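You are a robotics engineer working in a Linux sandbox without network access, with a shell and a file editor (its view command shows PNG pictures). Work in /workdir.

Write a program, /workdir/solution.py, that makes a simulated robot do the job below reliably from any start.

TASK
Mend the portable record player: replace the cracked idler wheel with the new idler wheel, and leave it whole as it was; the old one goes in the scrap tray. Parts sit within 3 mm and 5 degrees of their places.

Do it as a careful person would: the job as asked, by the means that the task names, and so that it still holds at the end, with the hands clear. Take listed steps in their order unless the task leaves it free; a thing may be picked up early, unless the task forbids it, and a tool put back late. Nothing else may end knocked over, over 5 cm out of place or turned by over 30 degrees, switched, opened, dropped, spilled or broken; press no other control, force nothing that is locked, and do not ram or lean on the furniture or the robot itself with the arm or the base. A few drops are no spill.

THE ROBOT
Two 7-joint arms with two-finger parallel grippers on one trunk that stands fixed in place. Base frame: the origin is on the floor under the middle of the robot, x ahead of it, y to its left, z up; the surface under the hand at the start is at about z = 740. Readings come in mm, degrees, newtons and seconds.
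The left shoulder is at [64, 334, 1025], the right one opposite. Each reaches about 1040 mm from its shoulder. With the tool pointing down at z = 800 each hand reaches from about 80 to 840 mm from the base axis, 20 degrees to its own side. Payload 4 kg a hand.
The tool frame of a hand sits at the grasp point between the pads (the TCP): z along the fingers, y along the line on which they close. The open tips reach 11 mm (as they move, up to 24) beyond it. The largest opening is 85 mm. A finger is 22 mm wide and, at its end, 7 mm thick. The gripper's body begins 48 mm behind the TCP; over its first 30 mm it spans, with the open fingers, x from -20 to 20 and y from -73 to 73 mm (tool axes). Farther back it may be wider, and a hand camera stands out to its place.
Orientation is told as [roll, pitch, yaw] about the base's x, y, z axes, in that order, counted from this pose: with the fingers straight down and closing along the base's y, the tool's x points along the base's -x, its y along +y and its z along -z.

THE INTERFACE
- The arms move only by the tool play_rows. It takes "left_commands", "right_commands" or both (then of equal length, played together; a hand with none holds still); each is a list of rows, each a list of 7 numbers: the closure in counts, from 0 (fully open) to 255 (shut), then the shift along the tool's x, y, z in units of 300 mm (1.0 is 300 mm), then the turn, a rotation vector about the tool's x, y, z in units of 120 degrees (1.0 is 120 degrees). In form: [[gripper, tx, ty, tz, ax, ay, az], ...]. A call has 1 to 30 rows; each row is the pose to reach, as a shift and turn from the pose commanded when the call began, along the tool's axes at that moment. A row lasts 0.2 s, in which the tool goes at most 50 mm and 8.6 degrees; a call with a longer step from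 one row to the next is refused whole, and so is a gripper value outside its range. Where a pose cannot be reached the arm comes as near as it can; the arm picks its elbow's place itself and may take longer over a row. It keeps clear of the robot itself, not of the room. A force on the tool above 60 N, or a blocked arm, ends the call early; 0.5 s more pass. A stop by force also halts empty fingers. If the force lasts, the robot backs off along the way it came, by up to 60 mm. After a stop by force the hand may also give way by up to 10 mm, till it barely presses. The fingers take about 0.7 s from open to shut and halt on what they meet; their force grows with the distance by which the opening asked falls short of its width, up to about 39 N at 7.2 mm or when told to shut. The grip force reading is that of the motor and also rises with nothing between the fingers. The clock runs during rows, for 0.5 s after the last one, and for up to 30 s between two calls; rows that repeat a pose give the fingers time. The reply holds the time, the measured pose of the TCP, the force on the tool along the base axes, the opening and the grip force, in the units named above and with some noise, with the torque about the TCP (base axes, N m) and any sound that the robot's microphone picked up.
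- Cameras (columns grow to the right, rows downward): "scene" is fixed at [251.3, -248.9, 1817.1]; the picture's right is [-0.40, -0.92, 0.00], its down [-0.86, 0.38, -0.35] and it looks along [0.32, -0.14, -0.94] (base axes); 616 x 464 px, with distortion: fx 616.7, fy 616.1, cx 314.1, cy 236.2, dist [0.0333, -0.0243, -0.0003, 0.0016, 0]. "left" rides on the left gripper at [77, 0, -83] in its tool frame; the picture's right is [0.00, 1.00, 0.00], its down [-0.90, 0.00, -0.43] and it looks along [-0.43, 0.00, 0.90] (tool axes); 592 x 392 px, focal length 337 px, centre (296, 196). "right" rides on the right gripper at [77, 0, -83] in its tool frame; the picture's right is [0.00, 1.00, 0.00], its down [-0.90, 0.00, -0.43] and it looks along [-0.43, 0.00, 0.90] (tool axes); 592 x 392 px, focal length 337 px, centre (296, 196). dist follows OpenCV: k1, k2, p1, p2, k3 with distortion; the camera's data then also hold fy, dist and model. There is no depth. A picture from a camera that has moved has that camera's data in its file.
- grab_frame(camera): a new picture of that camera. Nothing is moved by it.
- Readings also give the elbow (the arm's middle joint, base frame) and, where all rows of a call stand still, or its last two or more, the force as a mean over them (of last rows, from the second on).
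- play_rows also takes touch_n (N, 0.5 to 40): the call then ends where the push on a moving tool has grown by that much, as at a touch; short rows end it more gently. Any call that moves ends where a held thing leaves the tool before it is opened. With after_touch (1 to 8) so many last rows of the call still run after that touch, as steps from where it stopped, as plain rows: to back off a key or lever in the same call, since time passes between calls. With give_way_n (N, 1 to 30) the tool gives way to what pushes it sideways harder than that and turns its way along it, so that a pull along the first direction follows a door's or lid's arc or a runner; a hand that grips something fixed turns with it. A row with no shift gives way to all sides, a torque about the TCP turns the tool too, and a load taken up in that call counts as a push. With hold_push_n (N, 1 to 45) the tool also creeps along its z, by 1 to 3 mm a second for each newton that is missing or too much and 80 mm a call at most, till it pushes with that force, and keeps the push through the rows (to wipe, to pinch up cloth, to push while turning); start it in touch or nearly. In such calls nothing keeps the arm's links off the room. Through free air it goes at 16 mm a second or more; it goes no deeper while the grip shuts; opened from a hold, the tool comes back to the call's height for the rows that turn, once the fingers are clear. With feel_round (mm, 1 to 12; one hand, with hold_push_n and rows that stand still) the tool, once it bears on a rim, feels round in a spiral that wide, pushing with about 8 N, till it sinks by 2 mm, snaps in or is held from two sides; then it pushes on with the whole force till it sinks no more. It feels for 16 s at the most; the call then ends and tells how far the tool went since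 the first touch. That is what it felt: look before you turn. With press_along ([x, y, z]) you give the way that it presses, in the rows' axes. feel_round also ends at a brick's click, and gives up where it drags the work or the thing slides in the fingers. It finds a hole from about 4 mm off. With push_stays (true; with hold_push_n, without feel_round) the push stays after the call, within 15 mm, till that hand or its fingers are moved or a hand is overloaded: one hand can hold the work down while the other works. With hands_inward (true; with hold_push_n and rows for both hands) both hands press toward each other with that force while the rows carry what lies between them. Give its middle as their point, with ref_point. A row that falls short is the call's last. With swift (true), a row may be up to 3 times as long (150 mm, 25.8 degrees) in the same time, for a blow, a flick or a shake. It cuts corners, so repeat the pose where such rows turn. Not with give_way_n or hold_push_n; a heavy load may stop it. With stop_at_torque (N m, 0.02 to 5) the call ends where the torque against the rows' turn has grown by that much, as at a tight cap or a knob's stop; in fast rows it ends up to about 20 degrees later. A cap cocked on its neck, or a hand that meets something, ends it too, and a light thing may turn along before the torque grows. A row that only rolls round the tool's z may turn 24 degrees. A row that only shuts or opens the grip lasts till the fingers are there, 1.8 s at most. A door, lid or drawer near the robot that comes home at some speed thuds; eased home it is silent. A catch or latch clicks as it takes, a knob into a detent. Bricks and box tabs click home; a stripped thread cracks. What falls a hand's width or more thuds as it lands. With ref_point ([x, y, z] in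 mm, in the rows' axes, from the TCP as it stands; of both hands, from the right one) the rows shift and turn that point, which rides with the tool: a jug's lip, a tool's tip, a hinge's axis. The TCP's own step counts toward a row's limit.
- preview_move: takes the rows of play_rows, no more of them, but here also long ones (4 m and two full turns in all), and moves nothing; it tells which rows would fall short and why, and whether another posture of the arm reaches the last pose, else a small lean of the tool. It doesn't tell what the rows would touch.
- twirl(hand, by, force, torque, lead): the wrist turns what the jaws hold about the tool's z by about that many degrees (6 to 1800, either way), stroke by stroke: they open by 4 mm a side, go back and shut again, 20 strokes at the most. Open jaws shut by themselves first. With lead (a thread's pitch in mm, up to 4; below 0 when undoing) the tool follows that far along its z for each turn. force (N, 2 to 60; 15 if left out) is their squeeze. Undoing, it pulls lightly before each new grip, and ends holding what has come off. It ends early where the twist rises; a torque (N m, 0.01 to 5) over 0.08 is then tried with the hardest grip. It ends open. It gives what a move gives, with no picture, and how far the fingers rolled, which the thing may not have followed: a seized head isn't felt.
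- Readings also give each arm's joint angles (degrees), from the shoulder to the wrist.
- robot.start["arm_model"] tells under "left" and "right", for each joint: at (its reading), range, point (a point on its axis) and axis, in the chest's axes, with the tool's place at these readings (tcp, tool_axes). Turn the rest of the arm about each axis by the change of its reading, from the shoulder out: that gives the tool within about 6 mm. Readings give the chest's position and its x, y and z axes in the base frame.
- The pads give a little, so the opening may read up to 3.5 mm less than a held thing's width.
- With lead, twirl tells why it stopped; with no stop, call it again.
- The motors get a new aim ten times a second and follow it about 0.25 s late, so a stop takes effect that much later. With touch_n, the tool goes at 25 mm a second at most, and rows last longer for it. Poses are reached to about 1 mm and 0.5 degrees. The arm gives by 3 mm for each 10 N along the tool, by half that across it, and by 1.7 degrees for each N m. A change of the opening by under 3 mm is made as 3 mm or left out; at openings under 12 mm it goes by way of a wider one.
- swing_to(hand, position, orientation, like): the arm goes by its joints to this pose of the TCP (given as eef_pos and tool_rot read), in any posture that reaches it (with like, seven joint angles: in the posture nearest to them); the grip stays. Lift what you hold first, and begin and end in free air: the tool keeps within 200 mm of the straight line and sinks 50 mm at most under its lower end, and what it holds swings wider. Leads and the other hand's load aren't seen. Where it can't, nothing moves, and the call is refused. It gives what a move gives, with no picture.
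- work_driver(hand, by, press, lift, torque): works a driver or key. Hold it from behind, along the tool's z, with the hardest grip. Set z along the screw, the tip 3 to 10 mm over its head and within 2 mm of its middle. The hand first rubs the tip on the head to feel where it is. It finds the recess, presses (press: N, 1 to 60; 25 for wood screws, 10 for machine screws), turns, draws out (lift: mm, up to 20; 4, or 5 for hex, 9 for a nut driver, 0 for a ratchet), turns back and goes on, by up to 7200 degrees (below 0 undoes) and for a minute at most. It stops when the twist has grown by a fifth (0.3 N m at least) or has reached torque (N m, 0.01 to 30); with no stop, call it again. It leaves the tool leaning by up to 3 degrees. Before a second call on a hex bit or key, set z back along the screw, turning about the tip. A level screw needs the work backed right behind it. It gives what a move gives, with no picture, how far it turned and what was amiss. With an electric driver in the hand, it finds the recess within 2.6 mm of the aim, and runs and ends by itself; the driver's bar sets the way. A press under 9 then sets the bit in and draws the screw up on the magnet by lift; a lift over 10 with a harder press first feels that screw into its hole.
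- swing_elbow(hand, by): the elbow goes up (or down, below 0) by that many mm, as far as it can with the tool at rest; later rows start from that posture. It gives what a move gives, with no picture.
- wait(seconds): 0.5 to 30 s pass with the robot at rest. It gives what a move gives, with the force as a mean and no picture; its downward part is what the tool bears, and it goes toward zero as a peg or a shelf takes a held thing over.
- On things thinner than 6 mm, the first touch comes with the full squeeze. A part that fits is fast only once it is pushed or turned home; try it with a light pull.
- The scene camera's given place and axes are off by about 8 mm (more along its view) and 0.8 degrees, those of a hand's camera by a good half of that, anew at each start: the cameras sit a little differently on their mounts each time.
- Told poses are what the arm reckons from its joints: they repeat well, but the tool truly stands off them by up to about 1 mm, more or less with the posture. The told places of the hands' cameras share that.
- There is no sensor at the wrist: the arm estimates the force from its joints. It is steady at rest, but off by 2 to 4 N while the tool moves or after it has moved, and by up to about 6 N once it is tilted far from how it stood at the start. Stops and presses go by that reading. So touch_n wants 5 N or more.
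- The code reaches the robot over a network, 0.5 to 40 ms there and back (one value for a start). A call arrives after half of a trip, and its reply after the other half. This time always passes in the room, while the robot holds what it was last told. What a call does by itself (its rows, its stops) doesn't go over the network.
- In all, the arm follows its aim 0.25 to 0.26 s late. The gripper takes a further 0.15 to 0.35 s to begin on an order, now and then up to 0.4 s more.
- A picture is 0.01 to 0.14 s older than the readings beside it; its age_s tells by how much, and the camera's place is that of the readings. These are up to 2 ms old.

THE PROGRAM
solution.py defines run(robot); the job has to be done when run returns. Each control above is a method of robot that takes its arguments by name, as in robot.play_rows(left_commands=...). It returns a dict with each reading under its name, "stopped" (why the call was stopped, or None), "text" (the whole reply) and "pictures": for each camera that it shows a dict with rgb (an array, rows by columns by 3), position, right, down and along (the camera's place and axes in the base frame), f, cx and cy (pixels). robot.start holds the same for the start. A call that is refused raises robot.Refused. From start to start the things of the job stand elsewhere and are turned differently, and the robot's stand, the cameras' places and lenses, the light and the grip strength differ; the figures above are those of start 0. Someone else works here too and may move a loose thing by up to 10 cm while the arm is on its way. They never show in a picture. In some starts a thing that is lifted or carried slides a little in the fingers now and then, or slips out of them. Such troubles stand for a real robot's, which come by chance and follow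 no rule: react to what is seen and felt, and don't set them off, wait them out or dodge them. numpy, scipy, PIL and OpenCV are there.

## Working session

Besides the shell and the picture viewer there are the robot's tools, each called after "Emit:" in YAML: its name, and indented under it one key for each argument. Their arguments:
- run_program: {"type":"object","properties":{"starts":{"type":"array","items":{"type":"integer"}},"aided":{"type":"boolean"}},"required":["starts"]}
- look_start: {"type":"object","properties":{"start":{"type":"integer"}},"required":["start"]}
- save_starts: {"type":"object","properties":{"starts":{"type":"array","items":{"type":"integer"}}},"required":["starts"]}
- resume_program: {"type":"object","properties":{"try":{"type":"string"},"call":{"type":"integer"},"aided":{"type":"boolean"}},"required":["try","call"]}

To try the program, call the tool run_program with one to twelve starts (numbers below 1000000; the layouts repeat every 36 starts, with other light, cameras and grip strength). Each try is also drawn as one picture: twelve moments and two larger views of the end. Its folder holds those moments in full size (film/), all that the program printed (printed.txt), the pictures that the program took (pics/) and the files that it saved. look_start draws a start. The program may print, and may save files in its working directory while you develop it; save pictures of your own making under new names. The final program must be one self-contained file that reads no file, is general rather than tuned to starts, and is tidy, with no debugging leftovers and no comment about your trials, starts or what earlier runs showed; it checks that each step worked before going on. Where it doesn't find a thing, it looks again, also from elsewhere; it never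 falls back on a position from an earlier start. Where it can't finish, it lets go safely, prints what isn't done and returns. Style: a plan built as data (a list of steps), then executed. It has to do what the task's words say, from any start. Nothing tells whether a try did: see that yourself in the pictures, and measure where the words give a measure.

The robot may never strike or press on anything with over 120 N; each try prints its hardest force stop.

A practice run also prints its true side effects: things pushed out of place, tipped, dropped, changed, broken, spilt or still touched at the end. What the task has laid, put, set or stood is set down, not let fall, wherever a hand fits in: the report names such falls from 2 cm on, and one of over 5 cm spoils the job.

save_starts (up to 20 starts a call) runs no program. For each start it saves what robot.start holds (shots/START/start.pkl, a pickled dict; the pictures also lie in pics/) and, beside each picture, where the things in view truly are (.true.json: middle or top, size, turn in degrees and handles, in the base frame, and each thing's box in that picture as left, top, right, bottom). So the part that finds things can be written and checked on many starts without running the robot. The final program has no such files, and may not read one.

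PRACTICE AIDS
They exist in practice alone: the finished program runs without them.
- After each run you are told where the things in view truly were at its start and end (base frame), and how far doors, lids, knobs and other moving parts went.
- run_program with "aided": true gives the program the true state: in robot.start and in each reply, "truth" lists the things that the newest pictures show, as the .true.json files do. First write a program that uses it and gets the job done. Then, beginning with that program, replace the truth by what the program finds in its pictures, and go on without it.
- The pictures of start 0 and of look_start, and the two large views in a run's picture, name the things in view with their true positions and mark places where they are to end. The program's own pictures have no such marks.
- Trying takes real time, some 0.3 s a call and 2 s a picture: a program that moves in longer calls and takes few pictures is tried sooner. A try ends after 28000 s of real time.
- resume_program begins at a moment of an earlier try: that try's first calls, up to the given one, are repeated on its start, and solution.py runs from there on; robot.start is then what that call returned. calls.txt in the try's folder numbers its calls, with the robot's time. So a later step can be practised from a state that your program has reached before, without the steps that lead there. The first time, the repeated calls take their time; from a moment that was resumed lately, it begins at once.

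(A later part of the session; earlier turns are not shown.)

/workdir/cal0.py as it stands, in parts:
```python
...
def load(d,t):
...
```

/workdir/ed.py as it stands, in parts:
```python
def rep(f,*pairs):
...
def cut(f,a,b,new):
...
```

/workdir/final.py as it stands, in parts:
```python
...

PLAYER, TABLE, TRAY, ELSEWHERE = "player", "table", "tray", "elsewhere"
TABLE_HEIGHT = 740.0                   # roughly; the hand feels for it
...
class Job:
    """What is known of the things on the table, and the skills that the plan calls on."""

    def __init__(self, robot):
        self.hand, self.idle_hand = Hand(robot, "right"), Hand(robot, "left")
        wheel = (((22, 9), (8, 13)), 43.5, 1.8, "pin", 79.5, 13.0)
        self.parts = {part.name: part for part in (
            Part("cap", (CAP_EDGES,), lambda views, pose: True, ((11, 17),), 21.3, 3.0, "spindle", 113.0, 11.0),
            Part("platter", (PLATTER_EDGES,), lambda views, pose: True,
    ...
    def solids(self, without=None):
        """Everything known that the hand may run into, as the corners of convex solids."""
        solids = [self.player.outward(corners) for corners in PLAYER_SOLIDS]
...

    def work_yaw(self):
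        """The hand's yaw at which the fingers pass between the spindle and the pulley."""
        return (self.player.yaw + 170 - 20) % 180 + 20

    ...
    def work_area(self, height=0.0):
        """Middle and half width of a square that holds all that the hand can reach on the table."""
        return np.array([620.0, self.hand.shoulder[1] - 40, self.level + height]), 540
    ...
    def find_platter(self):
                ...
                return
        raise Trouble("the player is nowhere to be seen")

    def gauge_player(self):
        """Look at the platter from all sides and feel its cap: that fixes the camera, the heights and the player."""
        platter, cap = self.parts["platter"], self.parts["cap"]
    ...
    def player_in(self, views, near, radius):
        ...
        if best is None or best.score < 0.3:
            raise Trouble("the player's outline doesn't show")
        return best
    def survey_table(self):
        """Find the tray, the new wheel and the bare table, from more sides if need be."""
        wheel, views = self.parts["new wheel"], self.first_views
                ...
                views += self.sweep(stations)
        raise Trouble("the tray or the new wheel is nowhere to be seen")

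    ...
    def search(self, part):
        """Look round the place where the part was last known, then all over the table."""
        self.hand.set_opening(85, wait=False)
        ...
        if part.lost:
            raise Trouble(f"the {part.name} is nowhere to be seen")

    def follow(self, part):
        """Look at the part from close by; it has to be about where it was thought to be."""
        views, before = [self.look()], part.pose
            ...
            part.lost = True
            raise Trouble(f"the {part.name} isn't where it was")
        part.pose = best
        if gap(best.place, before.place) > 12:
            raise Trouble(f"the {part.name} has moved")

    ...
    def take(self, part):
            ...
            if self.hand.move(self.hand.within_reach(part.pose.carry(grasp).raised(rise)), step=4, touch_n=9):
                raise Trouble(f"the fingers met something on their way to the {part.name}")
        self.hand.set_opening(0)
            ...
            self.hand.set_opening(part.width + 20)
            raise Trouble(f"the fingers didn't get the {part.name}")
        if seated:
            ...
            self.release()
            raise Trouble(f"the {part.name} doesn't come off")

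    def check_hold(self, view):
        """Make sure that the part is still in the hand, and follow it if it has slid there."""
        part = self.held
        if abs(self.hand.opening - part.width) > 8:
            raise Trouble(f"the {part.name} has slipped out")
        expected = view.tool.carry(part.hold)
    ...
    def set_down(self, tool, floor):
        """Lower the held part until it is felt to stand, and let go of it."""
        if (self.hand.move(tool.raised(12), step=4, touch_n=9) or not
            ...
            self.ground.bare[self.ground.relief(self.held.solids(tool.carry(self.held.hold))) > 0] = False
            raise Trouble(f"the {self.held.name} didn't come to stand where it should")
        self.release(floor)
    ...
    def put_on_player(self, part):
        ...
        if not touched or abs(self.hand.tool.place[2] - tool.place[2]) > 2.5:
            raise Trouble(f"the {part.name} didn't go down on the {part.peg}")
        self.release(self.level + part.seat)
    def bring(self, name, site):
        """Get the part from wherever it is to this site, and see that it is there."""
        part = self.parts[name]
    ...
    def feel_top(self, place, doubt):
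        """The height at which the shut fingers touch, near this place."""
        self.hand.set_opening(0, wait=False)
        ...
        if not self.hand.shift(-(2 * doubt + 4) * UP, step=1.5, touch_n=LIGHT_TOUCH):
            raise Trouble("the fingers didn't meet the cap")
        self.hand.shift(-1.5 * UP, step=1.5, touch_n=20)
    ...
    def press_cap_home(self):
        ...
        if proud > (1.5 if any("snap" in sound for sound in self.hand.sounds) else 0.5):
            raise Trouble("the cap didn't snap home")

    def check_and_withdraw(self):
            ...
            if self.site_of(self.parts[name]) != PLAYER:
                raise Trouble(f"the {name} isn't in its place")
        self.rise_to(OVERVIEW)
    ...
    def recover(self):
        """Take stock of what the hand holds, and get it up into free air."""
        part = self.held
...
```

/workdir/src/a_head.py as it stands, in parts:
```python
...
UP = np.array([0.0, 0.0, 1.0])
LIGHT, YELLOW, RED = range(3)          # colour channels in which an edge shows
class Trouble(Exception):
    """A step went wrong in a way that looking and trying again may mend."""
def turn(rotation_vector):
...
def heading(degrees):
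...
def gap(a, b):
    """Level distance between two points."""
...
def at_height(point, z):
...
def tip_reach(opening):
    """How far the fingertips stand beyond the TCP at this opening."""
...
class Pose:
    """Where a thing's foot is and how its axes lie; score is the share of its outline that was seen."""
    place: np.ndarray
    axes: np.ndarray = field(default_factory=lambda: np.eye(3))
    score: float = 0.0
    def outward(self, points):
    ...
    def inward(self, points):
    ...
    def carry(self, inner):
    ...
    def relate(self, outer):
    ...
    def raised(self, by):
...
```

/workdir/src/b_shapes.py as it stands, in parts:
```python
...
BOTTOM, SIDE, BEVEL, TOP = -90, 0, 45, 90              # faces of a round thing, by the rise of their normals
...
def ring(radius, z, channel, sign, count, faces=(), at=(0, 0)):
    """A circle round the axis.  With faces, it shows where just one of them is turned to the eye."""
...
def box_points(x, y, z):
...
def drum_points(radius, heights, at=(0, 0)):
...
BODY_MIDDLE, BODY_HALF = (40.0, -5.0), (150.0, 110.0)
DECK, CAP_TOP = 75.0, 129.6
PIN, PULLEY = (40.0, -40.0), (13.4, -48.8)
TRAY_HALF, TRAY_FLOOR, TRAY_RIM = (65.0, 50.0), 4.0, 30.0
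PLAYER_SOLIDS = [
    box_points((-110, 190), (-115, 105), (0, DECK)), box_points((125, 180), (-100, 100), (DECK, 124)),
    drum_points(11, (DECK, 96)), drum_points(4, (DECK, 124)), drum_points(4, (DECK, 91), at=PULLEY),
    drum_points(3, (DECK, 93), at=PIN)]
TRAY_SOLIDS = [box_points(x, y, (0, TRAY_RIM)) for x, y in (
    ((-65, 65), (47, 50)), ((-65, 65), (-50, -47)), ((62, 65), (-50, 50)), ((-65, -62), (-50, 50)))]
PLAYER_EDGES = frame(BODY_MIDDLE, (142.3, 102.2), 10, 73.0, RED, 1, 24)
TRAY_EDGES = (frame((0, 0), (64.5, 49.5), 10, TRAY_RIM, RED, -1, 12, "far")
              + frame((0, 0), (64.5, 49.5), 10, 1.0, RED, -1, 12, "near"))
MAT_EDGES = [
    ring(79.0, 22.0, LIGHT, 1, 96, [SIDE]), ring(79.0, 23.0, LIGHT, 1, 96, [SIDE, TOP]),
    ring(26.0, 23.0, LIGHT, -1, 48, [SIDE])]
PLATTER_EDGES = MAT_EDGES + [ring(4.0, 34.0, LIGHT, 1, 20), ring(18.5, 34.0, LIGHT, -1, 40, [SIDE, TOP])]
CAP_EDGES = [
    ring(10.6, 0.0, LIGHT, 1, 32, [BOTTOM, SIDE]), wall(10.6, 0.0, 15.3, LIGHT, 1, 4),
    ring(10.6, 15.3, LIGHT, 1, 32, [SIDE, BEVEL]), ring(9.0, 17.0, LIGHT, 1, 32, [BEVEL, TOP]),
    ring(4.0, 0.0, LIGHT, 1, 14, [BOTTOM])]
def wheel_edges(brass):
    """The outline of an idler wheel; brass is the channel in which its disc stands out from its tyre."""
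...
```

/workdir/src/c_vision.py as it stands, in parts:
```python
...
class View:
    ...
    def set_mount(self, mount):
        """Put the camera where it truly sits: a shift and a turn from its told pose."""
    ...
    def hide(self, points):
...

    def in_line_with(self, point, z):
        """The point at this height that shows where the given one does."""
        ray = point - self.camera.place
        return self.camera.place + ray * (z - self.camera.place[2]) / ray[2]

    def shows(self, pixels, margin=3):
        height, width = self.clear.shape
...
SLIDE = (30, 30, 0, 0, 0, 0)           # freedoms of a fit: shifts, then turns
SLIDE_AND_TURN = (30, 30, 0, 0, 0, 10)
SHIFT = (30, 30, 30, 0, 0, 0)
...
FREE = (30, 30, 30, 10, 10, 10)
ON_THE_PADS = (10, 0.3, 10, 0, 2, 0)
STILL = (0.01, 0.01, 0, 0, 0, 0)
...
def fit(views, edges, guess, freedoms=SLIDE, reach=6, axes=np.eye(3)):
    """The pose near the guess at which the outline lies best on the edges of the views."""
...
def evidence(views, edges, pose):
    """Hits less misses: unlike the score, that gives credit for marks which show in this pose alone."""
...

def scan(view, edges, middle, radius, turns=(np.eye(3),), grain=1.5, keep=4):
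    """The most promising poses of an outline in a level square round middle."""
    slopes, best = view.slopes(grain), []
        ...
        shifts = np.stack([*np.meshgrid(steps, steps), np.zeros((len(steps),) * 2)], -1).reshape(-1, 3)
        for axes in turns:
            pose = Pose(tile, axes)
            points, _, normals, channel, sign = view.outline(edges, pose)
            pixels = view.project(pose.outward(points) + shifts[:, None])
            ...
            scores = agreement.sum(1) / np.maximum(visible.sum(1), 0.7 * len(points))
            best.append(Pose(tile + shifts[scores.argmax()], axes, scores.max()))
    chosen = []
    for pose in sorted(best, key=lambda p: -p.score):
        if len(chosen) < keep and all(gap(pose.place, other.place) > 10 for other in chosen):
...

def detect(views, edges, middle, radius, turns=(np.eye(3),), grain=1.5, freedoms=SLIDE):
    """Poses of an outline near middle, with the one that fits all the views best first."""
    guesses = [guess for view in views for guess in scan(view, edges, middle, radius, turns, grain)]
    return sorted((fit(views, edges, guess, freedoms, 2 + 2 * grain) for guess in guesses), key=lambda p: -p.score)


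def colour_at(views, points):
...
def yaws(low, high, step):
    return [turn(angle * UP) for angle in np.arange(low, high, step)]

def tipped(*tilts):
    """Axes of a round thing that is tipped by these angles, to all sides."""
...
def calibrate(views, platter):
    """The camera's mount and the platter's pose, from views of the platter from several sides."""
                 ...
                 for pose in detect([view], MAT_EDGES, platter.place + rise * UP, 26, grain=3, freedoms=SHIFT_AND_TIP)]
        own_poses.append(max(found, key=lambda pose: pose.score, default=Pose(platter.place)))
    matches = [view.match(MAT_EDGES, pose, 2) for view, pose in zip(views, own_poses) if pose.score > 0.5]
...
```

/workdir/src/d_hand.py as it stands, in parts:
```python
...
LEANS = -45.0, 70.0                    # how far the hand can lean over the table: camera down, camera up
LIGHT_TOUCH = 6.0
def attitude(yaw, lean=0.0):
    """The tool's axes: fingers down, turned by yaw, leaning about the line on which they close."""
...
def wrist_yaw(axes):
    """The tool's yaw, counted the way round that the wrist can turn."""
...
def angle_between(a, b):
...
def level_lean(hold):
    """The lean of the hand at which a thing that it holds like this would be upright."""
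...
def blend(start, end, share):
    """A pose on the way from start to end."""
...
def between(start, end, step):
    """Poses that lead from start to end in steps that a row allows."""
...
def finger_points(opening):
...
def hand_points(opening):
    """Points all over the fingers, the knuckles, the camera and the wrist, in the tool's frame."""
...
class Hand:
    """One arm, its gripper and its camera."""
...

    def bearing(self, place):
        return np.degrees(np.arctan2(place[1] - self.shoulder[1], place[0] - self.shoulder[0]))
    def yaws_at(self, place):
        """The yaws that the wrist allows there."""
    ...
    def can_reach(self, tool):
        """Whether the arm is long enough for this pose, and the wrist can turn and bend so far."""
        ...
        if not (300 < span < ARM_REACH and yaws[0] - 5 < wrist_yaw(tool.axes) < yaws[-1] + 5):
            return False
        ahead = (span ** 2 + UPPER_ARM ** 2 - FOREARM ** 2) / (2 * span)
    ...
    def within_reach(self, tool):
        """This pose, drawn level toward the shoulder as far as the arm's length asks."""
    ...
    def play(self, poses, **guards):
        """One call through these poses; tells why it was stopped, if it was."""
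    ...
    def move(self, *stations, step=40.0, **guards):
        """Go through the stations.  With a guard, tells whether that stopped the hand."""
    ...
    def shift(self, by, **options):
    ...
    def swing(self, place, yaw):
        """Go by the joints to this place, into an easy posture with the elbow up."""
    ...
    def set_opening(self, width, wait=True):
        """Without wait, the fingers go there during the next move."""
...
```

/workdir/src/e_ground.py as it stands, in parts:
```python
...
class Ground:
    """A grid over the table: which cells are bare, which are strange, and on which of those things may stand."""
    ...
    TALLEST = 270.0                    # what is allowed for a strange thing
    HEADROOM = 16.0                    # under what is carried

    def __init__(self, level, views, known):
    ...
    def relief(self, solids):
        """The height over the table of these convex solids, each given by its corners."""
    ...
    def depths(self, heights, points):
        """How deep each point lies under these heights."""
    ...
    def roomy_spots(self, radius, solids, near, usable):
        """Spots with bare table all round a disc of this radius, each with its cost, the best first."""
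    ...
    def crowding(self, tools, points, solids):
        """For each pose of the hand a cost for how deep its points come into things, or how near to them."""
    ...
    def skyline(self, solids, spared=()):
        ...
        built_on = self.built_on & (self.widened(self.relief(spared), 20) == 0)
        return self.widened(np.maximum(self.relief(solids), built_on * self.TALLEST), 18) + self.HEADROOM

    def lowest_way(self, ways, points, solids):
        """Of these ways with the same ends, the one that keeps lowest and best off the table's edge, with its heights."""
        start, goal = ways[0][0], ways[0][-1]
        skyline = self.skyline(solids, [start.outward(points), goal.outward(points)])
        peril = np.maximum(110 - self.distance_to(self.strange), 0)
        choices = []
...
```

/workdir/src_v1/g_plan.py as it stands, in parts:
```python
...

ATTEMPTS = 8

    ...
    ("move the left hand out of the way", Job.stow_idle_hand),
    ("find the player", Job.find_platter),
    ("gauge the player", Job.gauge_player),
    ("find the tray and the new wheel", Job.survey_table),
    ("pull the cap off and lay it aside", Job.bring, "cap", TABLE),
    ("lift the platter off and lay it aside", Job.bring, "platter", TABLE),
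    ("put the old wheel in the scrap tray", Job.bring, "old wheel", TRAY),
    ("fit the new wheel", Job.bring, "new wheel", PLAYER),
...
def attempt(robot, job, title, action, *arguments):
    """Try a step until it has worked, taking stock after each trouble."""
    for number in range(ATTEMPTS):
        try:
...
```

View /tmp/a.png

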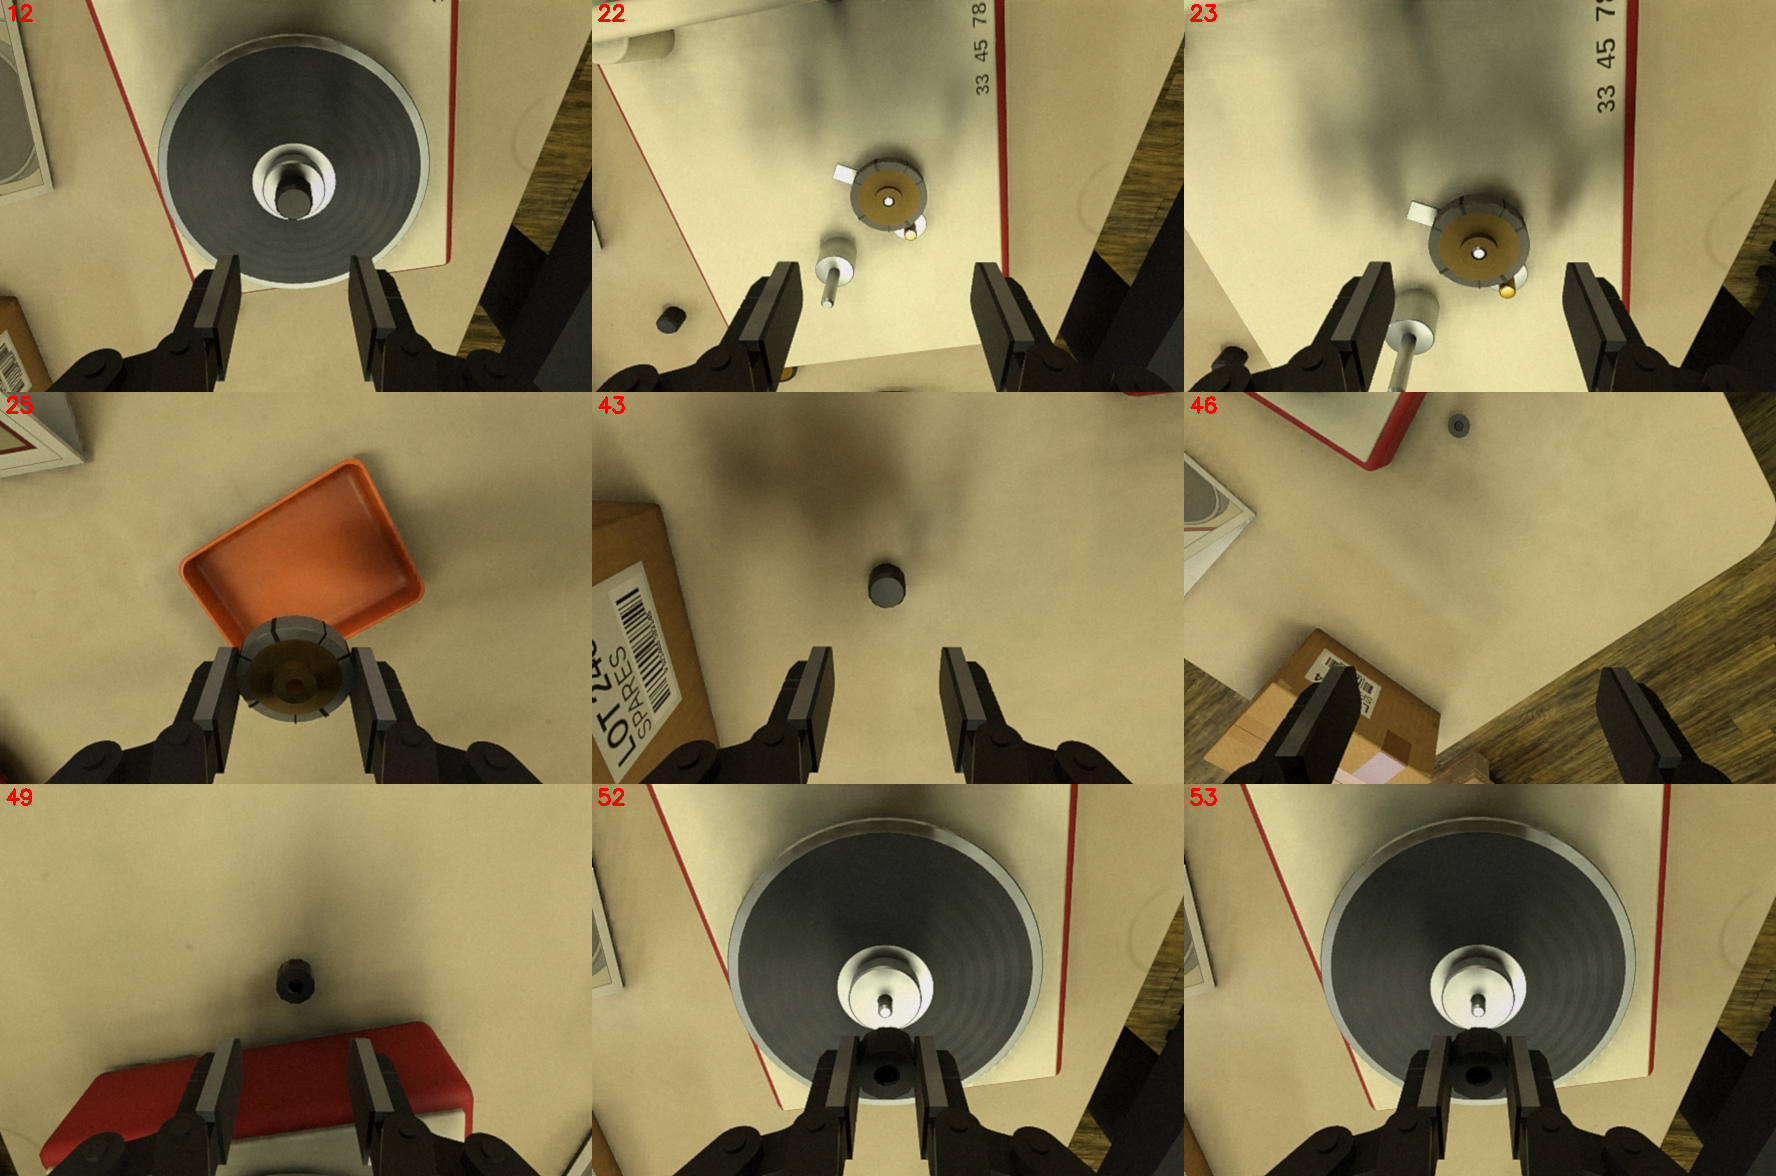

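```bash
cd /workdir && python3 - <<'E'
from ed import *
rep('src/a_head.py','''    place: np.ndarray
''','''    place: np.ndarray = field(default_factory=lambda: np.zeros(3))
''')
rep('src/c_vision.py',
'''def scan(view, edges, middle, radius, turns=(np.eye(3),), grain=1.5, keep=4):
    """The most promising poses of an outline in a level square round middle."""''',
'''def by_score(poses):
    return sorted(poses, key=lambda pose: -pose.score)


def scan(view, edges, middle, radius, lies=(Pose(),), grain=1.5, keep=4):
    """The most promising poses of an outline that lies in one of these ways in a level square round middle."""''',
'''        for axes in turns:
            pose = Pose(tile, axes)
''','''        for lie in lies:
            pose = Pose(tile).carry(lie)
''',
'''best.append(Pose(tile + shifts[scores.argmax()], axes, scores.max()))''','''best.append(Pose(pose.place + shifts[scores.argmax()], pose.axes, scores.max()))''',
'''    for pose in sorted(best, key=lambda p: -p.score):''','''    for pose in by_score(best):''',
'''def detect(views, edges, middle, radius, turns=(np.eye(3),), grain=1.5, freedoms=SLIDE):''','''def detect(views, edges, middle, radius, lies=(Pose(),), grain=1.5, freedoms=SLIDE):''',
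'''scan(view, edges, middle, radius, turns, grain)]
    return sorted((fit(views, edges, guess, freedoms, 2 + 2 * grain) for guess in guesses), key=lambda p: -p.score)
''','''scan(view, edges, middle, radius, lies, grain)]
    return by_score(fit(views, edges, guess, freedoms, 2 + 2 * grain) for guess in guesses)


def make_out(views, view, edges, middle, radius, lies, grain):
    """Poses of an outline that lies anyhow near middle: begun in one view, finished in all."""
    guesses = [guess for lie in lies for guess in scan(view, edges, middle, radius, [lie], grain, 1)]
    guesses = guesses[:2] + by_score(guesses[2:])[:3]
    return [fit(views, edges, start, FREE, 10) for guess in guesses for start in (guess, fit([view], edges, guess, FREE))]
''',
'''    return [turn(angle * UP) for angle in np.arange(low, high, step)]''','''    return [Pose(axes=turn(angle * UP)) for angle in np.arange(low, high, step)]''',
'''    def in_line_with(self, point, z):
        """The point at this height that shows where the given one does."""
        ray = point - self.camera.place
        return self.camera.place + ray * (z - self.camera.place[2]) / ray[2]

''','',
'''        own_poses.append(max(found, key=lambda pose: pose.score, default=Pose(platter.place)))''','''        own_poses.append(by_score(found + [Pose(platter.place)])[0])''')
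rep('src/e_ground.py','''    HEADROOM = 16.0                    # under what is carried
''','',
'''self.TALLEST), 18) + self.HEADROOM''','''self.TALLEST), 18)''',
'''    def lowest_way(self, ways, points, solids):''','''    def lowest_way(self, ways, points, solids, headroom):''',
'''goal.outward(points)])
''','''goal.outward(points)]) + headroom
''')
E
cat > src/f_job.py <<'E'
# ---------------------------------------------------------------- the parts

@dataclass(eq=False)
class Part:
    name: str
    outlines: tuple                    # the first is for close views; the others help to find it
    shades: tuple                      # for a wheel, the range of its tyre's brightness against its brass
    drums: tuple                       # radius and height of the discs that make it up
    tilts: tuple                       # how it may come to lie when it falls
    width: float                       # where the fingers take it
    waist: float                       # height of that place over its foot
    depth: float                       # how far the fingertips reach past it
    peg: str                           # what it sits on in the player
    seat: float                        # height of its foot there, over the table
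    entry: float                       # how far above that it meets the peg
    pose: Pose = None
    hold: Pose = None                  # its pose in the hand
    lost: bool = True

    def __post_init__(self):
        self.edges, self.radius = self.outlines[0], self.drums[0][0]
        self.grain = 3 if self.radius > 50 else 1.3
        self.points = np.vstack([drum_points(share * radius, (0, height))
                                 for radius, height in self.drums for share in (1, 0.66, 0.33)])
        self.lies = [self.lying(axes) for axes in tipped(*self.tilts)]

    def solids(self, pose):
        return [pose.outward(drum_points(radius, (0, height))) for radius, height in self.drums]

    def middle(self, pose):
        return pose.outward(self.waist * UP)

    def base(self, pose):
        """The point under its middle that is level with its lowest."""
        return at_height(self.middle(pose), pose.outward(self.points)[:, 2].min())

    def lying(self, axes, base=np.zeros(3)):
        return Pose(base - self.base(Pose(axes=axes)), axes)

    def looks_right(self, views, pose):
        """Tell the wheels apart: the worn tyre is grey, the new one black."""
        if not self.shades or pose.tilt > 45:
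            return True
        tyre, brass = (colour_at(views, pose.outward(drum_points(radius, (9,))))[1] for radius in (19.8, 13))
        return self.shades[0] < tyre / brass < self.shades[1]

    def grasp(self, yaw, lean):
        """The hand's pose for taking it as it lies.  The lean counts from its axis unless it has fallen over."""
        fallen = self.pose.tilt > max(self.tilts[-1] * (self.radius > 50) + 30, 45)
        slant = np.eye(3) if fallen else turn(self.pose.tilt * self.pose.hinge)
        side, axes = 1 if lean > 0 else -1, attitude(yaw, lean)
        corner = side * 11 * (1 - abs(lean) / 45) * heading(yaw) - (6.5 if fallen else self.depth) * UP
        tool = Pose(corner - axes @ [-11 * side, 0, tip_reach(self.width)], axes)
        return Pose(self.middle(self.pose), slant).carry(tool)


def make_parts():
    wheel = dict(drums=((22, 9), (8, 13)), tilts=(0, 164, 25, 50, 80), width=43.5, waist=4.5, depth=2.7,
                 peg="pin", seat=79.5, entry=13.0)
    parts = (
        Part("cap", (CAP_EDGES,), (), drums=((11, 17),), tilts=(0, 180, 90, 30), width=21.3, waist=8.5, depth=5.5,
             peg="spindle", seat=113.0, entry=11.0),
        Part("platter", (PLATTER_EDGES,), (), drums=((86, 22), (19, 34)), tilts=(0, 15, 30, 45), width=37.0,
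             waist=28.5, depth=4.2, peg="spindle", seat=78.0, entry=28.5),
        Part("old wheel", (wheel_edges(YELLOW),), (0.55, np.inf), **wheel),
        Part("new wheel", (wheel_edges(LIGHT), wheel_edges(YELLOW)), (0, 0.65), **wheel))
    return {part.name: part for part in parts}


# ---------------------------------------------------------------- the job

PLAYER, TABLE, TRAY, ELSEWHERE = "player", "table", "tray", "elsewhere"
TABLE_HEIGHT = 740.0                   # roughly; the hand feels for it
CLEAR, OVERVIEW, SWEEP = 195.0, 300.0, 380.0           # heights of the hand over the table
SWEEPS = (                             # x, y and yaw of the hand for pictures of the whole table
    ((480, -700, 0), (510, -430, 15), (540, -200, 35), (480, -80, 200), (520, -450, 175)),
    ((520, -620, 90), (600, -330, 90), (540, -60, 270), (600, -330, 270), (480, -700, 200)))
SURE = 0.6                             # share of an outline that has to be seen


class Job:
    """What is known of the things on the table, and the skills that the plan calls on."""

    def __init__(self, robot):
        self.hand, self.idle_hand = Hand(robot, "right"), Hand(robot, "left")
        self.parts = make_parts()
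        self.pegs = {"spindle": np.zeros(3), "pin": np.array([*PIN, 0.0])}
        self.level = TABLE_HEIGHT
        self.player = self.tray = self.ground = self.held = self.cap_top = None
        self.first_views, self.tried = [], []

    # ---- where things are

    def others(self, part):
        return [other for other in self.parts.values() if other not in (part, self.held) and not other.lost]

    def seat_of(self, part):
        return Pose(self.player.outward(at_height(self.pegs[part.peg], part.seat)))

    def site_of(self, part):
        if part.lost or part is self.held:
            return ELSEWHERE
        base = part.base(part.pose)
        if (abs(self.tray.inward(base)) < [*TRAY_HALF, 12]).all():
            return TRAY
        if part.pose.tilt < 3 and np.linalg.norm(base - self.seat_of(part).place) < 3:
            return PLAYER
        apart = all(gap(base, other.pose.place) > part.radius + other.radius for other in self.others(part))
        return TABLE if part.pose.tilt < 3 and abs(base[2] - self.level) < 3 and apart else ELSEWHERE

    def solids(self, without=None):
        """Everything known that the hand may run into, as the corners of convex solids."""
        solids = [self.player.outward(corners) for corners in PLAYER_SOLIDS]
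        solids += [self.tray.outward(corners) for corners in TRAY_SOLIDS]
        return solids + [corners for part in self.others(without) for corners in part.solids(part.pose)]

    def shelves(self, part):
        """Middle and half width of each surface above the table on which the part may come to lie."""
        shelves = [(self.player.outward([*BODY_MIDDLE, DECK]), 170), (self.seat_of(part).place, 4),
                   (self.tray.place + TRAY_FLOOR * UP, 60)]
        platter = self.parts["platter"]
        return shelves + [(platter.pose.outward(MAT * UP), 85)] * (platter in self.others(part))

    def work_yaw(self):
        """The hand's yaw at which the fingers pass between the spindle and the pulley."""
        return (self.player.yaw + 170 - 20) % 180 + 20

    def work_area(self, height=0.0):
        """Middle and half width of a square that holds all that the hand can reach on the table."""
        return np.array([620.0, self.hand.shoulder[1] - 40, self.level + height]), 540

    # ---- moving and looking

    def travel(self, goal):
        """Go to the goal round or over what stands in the way.  A part is carried low."""
        here, points = self.hand.tool, hand_points(85)
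        step, headroom = (20, 16) if self.held else (36, 55)
        if self.held:
            points = np.vstack([hand_points(self.held.width), self.held.hold.outward(self.held.points)])
        ways = []
        for bend in (0, 0.15, -0.15, 0.3, -0.3, 0.5, -0.5):
            place = (here.place + goal.place) / 2 + bend * np.cross(UP, goal.place - here.place)
            for share in (0.5, 0, 1):
                via = Pose(place, blend(here, goal, share).axes)
                ways.append([here, *map(self.hand.within_reach, between(here, via, step) + between(via, goal, step))])
        faults = [sum(not self.hand.can_reach(pose) for pose in way) for way in ways]
        ways = [way for way, count in zip(ways, faults) if count == min(faults)]
        way = self.ground.lowest_way(ways, points, self.solids(), headroom)
        self.hand.move(*map(self.hand.within_reach, way), step=step + 4)

    def come_down_on(self, goal):
        """Go across at the present height, then straight down."""
        above = goal.raised(max(self.hand.tool.place[2] - goal.place[2], 0))
        self.hand.move(self.hand.within_reach(above), goal)

    def lift(self, by, step):
        self.hand.move(self.hand.within_reach(self.hand.tool.raised(by)), step=step)

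    def rise_to(self, height, step=40):
        """Go up, and stand the hand upright on the way."""
        tool = self.hand.tool
        top = at_height(tool.place, max(self.level + height, tool.place[2]))
        self.hand.move(self.hand.within_reach(Pose(top, attitude(wrist_yaw(tool.axes)))), step=step)

    def untwist(self):
        if self.hand.is_twisted:
            self.rise_to(SWEEP)
            self.hand.swing(at_height(self.hand.shoulder + 500 * heading(-25), self.level + SWEEP),
                            np.clip(wrist_yaw(self.hand.tool.axes), 10, 290))

    def look(self):
        view = self.hand.look()
        if self.held:
            self.check_hold(view)
            for corners in self.held.solids(view.tool.carry(self.held.hold)):
                view.hide(corners)
        return view

    def look_from_above(self, stations, height):
        self.rise_to(height)
        views = []
        for x, y, yaw in stations:
            self.hand.move(self.hand.within_reach(Pose(np.array([x, y, self.level + height]), attitude(yaw))))
            views.append(self.look())
        return views

    def sweep(self, stations):
        self.untwist()
        return self.look_from_above(stations, SWEEP)

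    def three_sides(self, place):
        return self.hand.yaws_at(place)[0] + np.array([10, 110, 210])

    def overview(self, place):
        """Pictures of the surroundings of a place, taken from above everything."""
        return self.look_from_above([(*(place + 45 * heading(yaw))[:2], yaw) for yaw in self.three_sides(place)], OVERVIEW)

    def close_ups(self, place, height):
        """Slanting pictures of a place, from this height over it or from as low as things allow."""
        views, skyline = [], self.ground.skyline(self.solids()) + 30
        for yaw in self.three_sides(place)[::-1]:
            tool = self.hand.within_reach(Pose(place + height * UP - 40 * heading(yaw), attitude(yaw)))
            self.travel(tool.raised(max(self.ground.depths(skyline, tool.outward(hand_points(85))).max(), 0)))
            views.append(self.look())
        return views

    # ---- finding the player, the tray and the new wheel

    def stow_idle_hand(self):
        hand = self.idle_hand
        aside = Pose(hand.shoulder + [340, 90, 125], hand.tool.axes)
        hand.move(Pose(at_height(hand.tool.place, aside.place[2]), aside.axes), aside)
        self.hand.reply = hand.reply

    def find_platter(self):
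        middle, radius = self.work_area(self.parts["platter"].seat)
        self.first_views = []
        for stations in SWEEPS:
            self.first_views += self.sweep(stations)
            found = [pose for view in self.first_views[-len(stations):]
                     for pose in detect([view], MAT_EDGES, middle, radius, grain=3, freedoms=SHIFT)
                     if pose.score > 0.75 and abs(pose.place[2] - middle[2]) < 35]
            if found:
                return Pose(at_height(by_score(found)[0].place, middle[2]))
        raise Trouble("the player is nowhere to be seen")

    def gauge_player(self):
        """Look at the platter from all sides and feel its cap: that fixes the camera, the heights and the player."""
        self.hand.set_opening(85, wait=False)
        platter, views, seat = self.find_platter(), [], self.parts["platter"].seat
        for yaw, offset in ((0, (0, 0, 162)), (0, (0, 0, 90)), (45, (40, 40, 115)), (90, (0, 0, 162)),
                            (90, (0, 0, 90)), (135, (-40, 40, 115)), (180, (0, 0, 122))):
            goal = Pose(platter.place + offset, attitude(self.hand.yaws_at(platter.place)[0] + yaw))
            (self.hand.move if views else self.come_down_on)(goal)
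            views.append(self.hand.look())
        self.hand.mount, platter = calibrate(views, platter)
        self.player = self.player_in(views, platter.place, 6, yaws(-180, 180, 2))
        if self.player.score < 0.3:
            raise Trouble("the player's outline doesn't show")
        self.cap_top = self.feel_top(platter.place + (CAP_TOP - seat) * UP, 20)
        self.level = self.cap_top - CAP_TOP
        self.hand.mount, platter = calibrate(views, Pose(at_height(platter.place, self.level + seat)))
        axes = self.player_in(views, platter.place, 6, [Pose(axes=self.player.axes)]).axes
        self.player = Pose(at_height(platter.place, self.level), axes)
        for name in ("cap", "platter", "old wheel"):
            self.parts[name].pose, self.parts[name].lost = self.seat_of(self.parts[name]), False

    def player_in(self, views, near, radius, lies):
        guesses = scan(views[0], PLAYER_EDGES, at_height(near, self.level), radius, lies, 2.5)
        return by_score([Pose()] + [fit(views, PLAYER_EDGES, guess, SLIDE_AND_TURN, 8) for guess in guesses])[0]

    def follow_player(self, views):
        """If these views show that the player has been moved, move it and all that sits on it."""
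        if fit(views, PLAYER_EDGES, self.player, STILL, 3).score < 0.4:
            seen = self.player_in(views, self.player.place, 120, yaws(self.player.yaw - 21, self.player.yaw + 22, 3))
            if seen.score > SURE:
                seated = [part for part in self.parts.values() if self.site_of(part) == PLAYER]
                self.player = seen
                for part in seated:
                    part.pose = self.seat_of(part)

    def tray_in(self, views, middle, radius):
        """The best fit of the tray's outline that has an orange rim."""
        for pose in detect(views, TRAY_EDGES, middle, radius, yaws(0, 180, 15), 4, SLIDE_AND_TURN):
            red, green, blue = colour_at(views, pose.outward(box_points(range(-48, 49, 8), (-48, 48), (TRAY_RIM,))))
            if pose.score > 0.45 and 0.5 * (red - blue) < red - green < 0.85 * (red - blue):
                return pose
        return None

    def survey_table(self):
        """Find the tray, the new wheel and the bare table, from more sides if need be."""
        wheel, views = self.parts["new wheel"], list(self.first_views)
        for view in views:
            view.set_mount(self.hand.mount)
        for stations in SWEEPS[::-1] + (None,):
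            self.tray = self.tray_in(views, *self.work_area())
            wheels = by_score(pose for edges in wheel.outlines
                              for pose in detect(views, edges, *self.work_area(), grain=wheel.grain))
            if self.tray and wheels[0].score > SURE:
                wheel.pose, wheel.lost = wheels[0], False
                self.ground = Ground(self.level, views, self.solids())
                return
            if stations:
                views += self.sweep(stations)
        raise Trouble("the tray or the new wheel is nowhere to be seen")

    # ---- keeping track of the parts

    def follow(self, part):
        """Look at the part from close by; it has to be about where it was thought to be."""
        views, before = [self.look()], part.pose
        found = detect(views, part.edges, before.place, 15, [Pose(axes=before.axes)], 3)
        best = by_score([fit(views, part.edges, before)] + found)[0]
        if best.score < SURE or not part.looks_right(views, best):
            part.lost = True
            raise Trouble(f"the {part.name} isn't where it was")
        part.pose = best
        if gap(best.place, before.place) > 12:
            part.lost = True
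            raise Trouble(f"the {part.name} has moved")

    def is_free(self, part, pose):
        """Whether the part may be at this pose: not under the table and not where another one is."""
        return part.base(pose)[2] > self.level - 8 and all(
            np.linalg.norm(part.middle(pose) - other.middle(other.pose)) > 12 for other in self.others(part))

    def sightings(self, part, views, area):
        """Rough poses of the part in these views, on the table in this area or on anything else; the best first."""
        hints = [(hint, view) for view in views for shelf in [area] + self.shelves(part) for edges in part.outlines
                 for hint in scan(view, edges, *shelf, grain=part.grain, keep=2) if self.is_free(part, hint)]
        found = [pose for hint, view in sorted(hints, key=lambda pair: -pair[0].score)[:10]
                 for pose in make_out(views, view, part.edges, hint.place, min(part.radius, 40), part.lies, part.grain)]
        chosen = []
        for pose in by_score(found):
            if pose.score > 0.5 and self.is_free(part, pose) and all(gap(pose.place, c.place) > 40 for c in chosen):
                chosen.append(pose)
        return chosen

    def settled(self, part, pose):
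        """The pose laid flat, and down on what bears the part, where it is nearly so."""
        axes, base = pose.axes, part.base(pose)
        for tilt in (0, 180):
            if part.radius * np.radians(abs(pose.tilt - tilt)) < 1.6:
                axes = turn(tilt * pose.hinge)
        base[2] = part.middle(pose)[2] - part.middle(part.lying(axes))[2]
        floors = [self.level] + [middle[2] for middle, half in self.shelves(part) if gap(middle, base) < half]
        floor = min(floors, key=lambda z: abs(z - base[2]))
        return part.lying(axes, at_height(base, floor) if abs(floor - base[2]) < 3 else base)

    def inspect(self, part, rough):
        """Make sure from close by that this is the part, and see which way up it lies."""
        views = self.close_ups(part.middle(rough), 70 + part.radius)
        found = [pose for view in views
                 for pose in make_out(views, view, part.edges, part.base(rough), 20, part.lies, 2.5)]
        best = max(found + [fit(views, part.edges, rough, FREE, 10)], key=lambda pose: evidence(views, part.edges, pose))
        if best.score > SURE and self.is_free(part, best):
            part.pose, part.lost = self.settled(part, best), False

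    def search(self, part):
        """Look round the place where the part was last known, then all over the table."""
        self.hand.set_opening(85, wait=False)
        views, area = self.overview(part.pose.place), (at_height(part.pose.place, self.level), 240)
        self.follow_player(views)
        for stations in SWEEPS + (None,):
            for rough in self.sightings(part, views, area)[:2]:
                self.inspect(part, rough)
                if not part.lost:
                    return
            if stations:
                views, area = self.sweep(stations), self.work_area()
        raise Trouble(f"the {part.name} is nowhere to be seen")

    def check_hold(self, view):
        """Make sure that the part is still in the hand, and follow it if it has slid there."""
        part = self.held
        if abs(self.hand.opening - part.width) > 8:
            raise Trouble(f"the {part.name} has slipped out")
        steady = fit([view], part.edges, view.tool.carry(part.hold), STILL, 3)
        starts = [view.tool.carry(Pose(part.hold.place + slide, part.hold.axes))
                  for slide in box_points((0, -5, 5), (0,), (0, -5, 5))]
        seen = by_score(fit([view], part.edges, start, ON_THE_PADS, 6, view.tool.axes) for start in starts)[0]
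        if seen.score > max(steady.score + 0.25, SURE):
            part.hold = view.tool.relate(seen)

    # ---- taking

    def easiest(self, choices, opening, solids):
        """Of these (pose of the hand, cost, ...), the one that is in reach, has most room and hasn't just failed."""
        tools = [choice[0] for choice in choices]
        costs = self.ground.crowding(tools, hand_points(opening), solids)
        for index, (tool, cost, *_) in enumerate(choices):
            failures = sum(gap(tool.place, old.place) < 20 and angle_between(tool.axes, old.axes) < 25 for old in self.tried)
            costs[index] += cost + 0.002 * abs(wrist_yaw(tool.axes) - self.work_yaw()) + 12 * failures
            costs[index] += 0 if self.hand.can_reach(tool) and self.hand.can_reach(tool.raised(25)) else 1000
        self.tried.append(tools[costs.argmin()])
        return choices[costs.argmin()]

    def choose_grasp(self, part):
        """The hand's pose in the part's frame: as upright as reach allows, and so that the part can be righted."""
        pose, choices = part.pose, []
        turns, leans = self.hand.yaws_at(pose.place), (0, 8, 14, 20, 26, -8, -14, -20, -26, -32, -45)
        if self.site_of(part) == PLAYER:
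            turns, leans = [self.work_yaw()], [0]
        elif 1 < pose.tilt < 179:
            turns = Pose(axes=np.stack([pose.hinge] * 3, 1)).yaw + np.array([-90, 90])
        for yaw in turns:
            for lean in leans:
                tool = part.grasp(yaw, lean)
                needed = level_lean(tool.relate(pose))
                choices.append((tool, 0.5 * abs(lean) + abs(needed - np.clip(needed, *LEANS))))
        return pose.relate(self.easiest(choices, part.width + 20, self.solids(part))[0])

    def take(self, part):
        self.untwist()
        grasp, seated = self.choose_grasp(part), self.site_of(part) == PLAYER
        self.hand.set_opening(part.width + 20, wait=False)
        self.travel(part.pose.carry(grasp).raised(75))
        for rise in (25, 0):
            self.follow(part)
            if self.hand.move(self.hand.within_reach(part.pose.carry(grasp).raised(rise)), step=4, touch_n=9):
                part.lost = True
                raise Trouble(f"the fingers met something on their way to the {part.name}")
        self.hand.set_opening(0)
        view = self.hand.look()
        pose = fit([view], part.edges, part.pose)
        if pose.score < SURE:
            pose = part.pose
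        if abs(self.hand.opening - part.width) > 3 or gap(pose.place, part.pose.place) > 4:
            self.hand.set_opening(part.width + 20)
            part.lost = True
            raise Trouble(f"the fingers didn't get the {part.name}")
        if seated:
            self.pegs[part.peg] = at_height(self.player.inward(pose.place), 0)
        self.held, part.hold, self.tried = part, view.tool.relate(pose), []
        self.hand.sounds.clear()
        self.lift(*((35, 2.5) if seated else (20, 6)))
        if seated and self.hand.push < -15:
            self.hand.shift(-35 * UP, step=2.5, touch_n=-self.hand.push)
            self.release(self.level + part.seat)
            raise Trouble(f"the {part.name} doesn't come off")

    # ---- putting

    def carrying(self, place, yaw, lean):
        """The hand's pose at which the held part just stands on this place."""
        part, axes = self.held, attitude(yaw, lean)
        tool = Pose(part.lying(axes @ part.hold.axes, place).place - axes @ part.hold.place, axes)
        return tool.raised(max(place[2] - tool.outward(finger_points(part.width))[:, 2].min(), 0))

    def choose_put(self, spots, leans):
        """The easiest of these spots, and the hand's yaw and lean there."""
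        level = level_lean(self.held.hold)
        choices = [(self.carrying(spot, yaw, lean), cost + 0.25 * (abs(lean) + abs(lean - level)), spot, yaw, lean)
                   for spot, cost in spots for yaw in self.hand.yaws_at(spot) for lean in leans]
        return self.easiest(choices, self.held.width + 10, self.solids())[2:]

    def set_down(self, spot, yaw, lean):
        """Lower the held part until it is felt to stand, and let go of it."""
        tool = self.carrying(spot, yaw, lean)
        if (self.hand.move(tool.raised(12), step=4, touch_n=9) or not
                self.hand.move(tool.raised(-10), step=1.5, touch_n=LIGHT_TOUCH) or
                self.hand.tool.place[2] > tool.place[2] + 8):
            self.ground.bare[self.ground.relief(self.held.solids(tool.carry(self.held.hold))) > 0] = False
            raise Trouble(f"the {self.held.name} didn't come to stand where it should")
        self.release(spot[2])

    def release(self, floor):
        """Let go of the part.  If it was held far from level, it has to be seen how it comes to lie."""
        part = self.held
        pose = self.hand.tool.carry(part.hold)
        part.pose, part.lost = Pose(at_height(part.middle(pose), floor)), pose.tilt > 35
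        self.hand.set_opening(part.width + 10)
        self.held, self.tried = None, []
        self.lift(40, 8)

    def room_for(self, part):
        """Free spots in easy reach; the best one for the platter is kept for it."""
        solids, platter = self.solids(part), self.parts["platter"]
        if part is not platter and self.site_of(platter) == PLAYER and self.parts["old wheel"].hold is None:
            solids += platter.solids(Pose(self.room_for(platter)[0][0]))
        return self.ground.roomy_spots(
            part.radius, solids, self.player.place,
            lambda cells: abs(np.linalg.norm((cells - self.hand.shoulder)[..., :2], axis=-1) - 510) < 130)

    def put_on_table(self, part):
        where = self.choose_put(self.room_for(part), [np.clip(level_lean(part.hold), *LEANS)])
        self.travel(self.carrying(*where).raised(25))
        self.look()
        self.set_down(*where)

    def put_in_tray(self, part):
        spot, yaw, lean = self.choose_put([(self.tray.place + TRAY_FLOOR * UP, 0)], (0, 8, 14, 20, -8, -14, -20, -26, -32))
        self.travel(self.carrying(spot, yaw, lean).raised(TRAY_RIM + 12))
        seen = detect([self.look()], TRAY_EDGES, self.tray.place, 12, [Pose(axes=self.tray.axes)], 4, SLIDE_AND_TURN)[0]
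        if seen.score < 0.45 or gap(seen.place, self.tray.place) > 12:
            self.put_on_table(part)
            self.tray = self.tray_in(self.overview(self.tray.place), self.tray.place, 200) or self.tray
            raise Trouble("the tray isn't where it was")
        self.tray = seen
        self.set_down(seen.place + TRAY_FLOOR * UP, yaw, lean)

    def put_on_player(self, part):
        if abs(level_lean(part.hold)) > 6:
            self.put_on_table(part)
            raise Trouble(f"the {part.name} sat askew in the hand and has to be taken afresh")
        where = self.seat_of(part).place, self.work_yaw()
        self.travel(self.carrying(*where, level_lean(part.hold)).raised(part.entry + 22))
        self.look()
        if not self.slip_on(part, self.carrying(*where, level_lean(part.hold))):
            self.lift(part.entry + 10, 4)
            self.put_on_table(part)
            self.follow_player(self.overview(self.player.place))
            part.lost = True
            raise Trouble(f"the {part.name} didn't go down on the {part.peg}")
        self.release(self.level + part.seat)

    def slip_on(self, part, tool):
        """Lower the part over its peg, feeling round for it if need be; tells whether it went all the way."""
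        if self.hand.move(tool.raised(part.entry + 10), step=4, touch_n=9):
            return False
        for force in (8, 10, 20):
            touched = self.hand.move(Pose(at_height(self.hand.tool.place, tool.place[2] - 8 - 0.3 * force), tool.axes),
                                     step=1.5, touch_n=force)
            above = self.hand.tool.place[2] - tool.place[2]
            if above > part.entry / 2:
                self.hand.play([self.hand.tool] * 3, hold_push_n=10, feel_round=4)
            elif above < 2:
                break
        return touched and -6 < self.hand.tool.place[2] - tool.place[2] < 4

    def bring(self, name, site):
        """Get the part from wherever it is to this site, and see that it is there."""
        part = self.parts[name]
        if part.lost:
            self.search(part)
        if self.site_of(part) == site:
            return
        if part is not self.held:
            self.take(part)
        {TABLE: self.put_on_table, TRAY: self.put_in_tray, PLAYER: self.put_on_player}[site](part)
        (self.search if part.lost else self.follow)(part)
        if self.site_of(part) != site:
            raise Trouble(f"the {name} doesn't lie right on the {site}")

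    # ---- the cap's catch

    def feel_top(self, place, doubt):
        """The height at which the shut fingers touch, near this place."""
        self.hand.set_opening(0, wait=False)
        tool = Pose(place + tip_reach(0) * UP, attitude(self.work_yaw()))
        self.come_down_on(tool.raised(doubt))
        while self.hand.move(tool.raised(-doubt - 4), step=1.5, touch_n=LIGHT_TOUCH):
            touch = self.hand.tool.place[2]
            self.hand.shift(-1.5 * UP, step=1.5, touch_n=20)
            if touch - self.hand.tool.place[2] < 0.8:
                return self.hand.tool.place[2] - tip_reach(0)
        raise Trouble("the fingers didn't meet the cap")

    def press_cap_home(self):
        self.bring("cap", PLAYER)
        self.feel_top(at_height(self.parts["cap"].pose.place, self.cap_top), 8)
        for _ in range(12):
            if self.hand.heard("snap") or self.hand.push > 50:
                break
            self.hand.shift(-3 * UP, step=1.5, touch_n=20)
        proud = self.hand.tool.place[2] - tip_reach(0) - self.cap_top
        self.lift(40, 8)
        if proud > (1.5 if self.hand.heard("snap") else 0.5):
            raise Trouble("the cap didn't snap home")

    def check_and_withdraw(self):
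        self.hand.set_opening(85, wait=False)
        self.travel(Pose(at_height(self.player.place, self.level + CLEAR), attitude(self.work_yaw())))
        for name in ("platter", "cap"):
            self.follow(self.parts[name])
            if self.site_of(self.parts[name]) != PLAYER:
                raise Trouble(f"the {name} isn't in its place")
        self.rise_to(OVERVIEW)

    # ---- when something goes wrong

    def recover(self):
        """Take stock of what the hand holds, and get it up into free air."""
        part = self.held
        if part:
            self.hand.set_opening(0)
            if abs(self.hand.opening - part.width) > 8:
                part.pose, part.lost, self.held = self.hand.tool.carry(part.hold), True, None
                self.hand.set_opening(part.width + 10)
        if self.held:
            self.lift(25, 6)
        else:
            self.rise_to(CLEAR, step=15)
        self.untwist()

    def let_go(self):
        if self.held:
            self.put_on_table(self.held)
        self.recover()


E
python3 - <<'E'
from ed import *
rep('src/b_shapes.py','DECK, CAP_TOP = 75.0, 129.6','DECK, CAP_TOP = 75.0, 129.6\nMAT = 23.0                             # the top of the platter over its foot',
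 'ring(79.0, 23.0, LIGHT, 1, 96, [SIDE, TOP]),\n    ring(26.0, 23.0,','ring(79.0, MAT, LIGHT, 1, 96, [SIDE, TOP]),\n    ring(26.0, MAT,')
rep('src/d_hand.py','''    def bearing(self, place):''','''    def heard(self, sound):
        return any(sound in line for line in self.sounds)

    def bearing(self, place):''')
rep('src/g_plan.py','''    ("find the player", Job.find_platter),
    ("gauge the player", Job.gauge_player),''','''    ("find and gauge the player", Job.gauge_player),''',
'ATTEMPTS = 8','ATTEMPTS, REPEATS = 16, 5               # a step is given up after so many troubles, or so many of one kind')
cut('src/g_plan.py','    for number in range(ATTEMPTS):','    return False','''    troubles = []
    while len(troubles) < ATTEMPTS and all(troubles.count(trouble) < REPEATS for trouble in troubles):
        try:
            if troubles:
                job.recover()
            action(job, *arguments)
            return True
        except (Trouble, robot.Refused) as trouble:
            print(f"{title}: {trouble}")
            troubles.append(str(trouble))
''')
E
./mk.sh; grep -h slid runs/*/log.txt; grep -c . runs/013_start0/log.txt; grep -l slid runs/*/log.txt; python3 - <<'E'
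import pickle
P=pickle.load(open('/workdir/runs/013_start7/x_049.pkl','rb')); print(P['truth'])
E
```

```text
1337 final.py
  slid old wheel [-0.1 -0.8  0.7] 0.4
  slid old wheel [ 4.   0.  -1.8] 0.3
  slid platter [ 0.1 -0.1  3. ] 0.1
  slid cap [-0.7 -0.   0. ] 0.0
  slid platter [ 0.1 -0.1  4.7] 0.1
  slid cap [ 0.5 -0.1 -0. ] 0.0
  slid new wheel [ 1.5  0.  -3.2] 0.4
341
runs/011_start2/log.txt
runs/013_start1/log.txt
runs/013_start10/log.txt
runs/013_start3/log.txt
runs/013_start5/log.txt
runs/013_start7/log.txt
[{'name': 'portable record player', 'centre': [508.0, -380.0, 801.0], 'size': [300.0, 220.0, 123.0], 'yaw': -75.0, 'tilt': 0, 'foot_top_z': [740.0, 863.0]}, {'name': 'new idler wheel', 'centre': [474.0, -389.0, 825.0], 'size': [44.0, 44.0, 13.0], 'yaw': 110.0, 'tilt': 0, 'foot_top_z': [819.0, 832.0]}, {'name': 'silver platter', 'centre': [502.0, -341.0, 835.0], 'size': [171.0, 171.0, 34.0], 'yaw': -75.0, 'tilt': 0, 'foot_top_z': [818.0, 852.0]}, {'name': 'spindle cap', 'centre': [491.0, -187.0, 748.0], 'size': [22.0, 21.0, 17.0], 'yaw': -146.0, 'tilt': 180, 'foot_top_z': [740.0, 757.0]}, {'name': 'idler scrap', 'top': [625.0, -816.0, 744.0], 'size': [124.0, 94.0], 'yaw': -69.0}, {'name': 'spares carton', 'centre': [865.0, -20.0, 795.0], 'size': [220.0, 160.0, 110.0], 'yaw': -86.0, 'tilt': 0, 'foot_top_z': [740.0, 850.0]}, {'name': 'leaflet', 'centre': [817.0, -483.0, 873.0], 'size': [420.0, 193.0, 265.0], 'yaw': -91.0, 'tilt': 0, 'foot_top_z': [740.0, 1005.0]}]
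```

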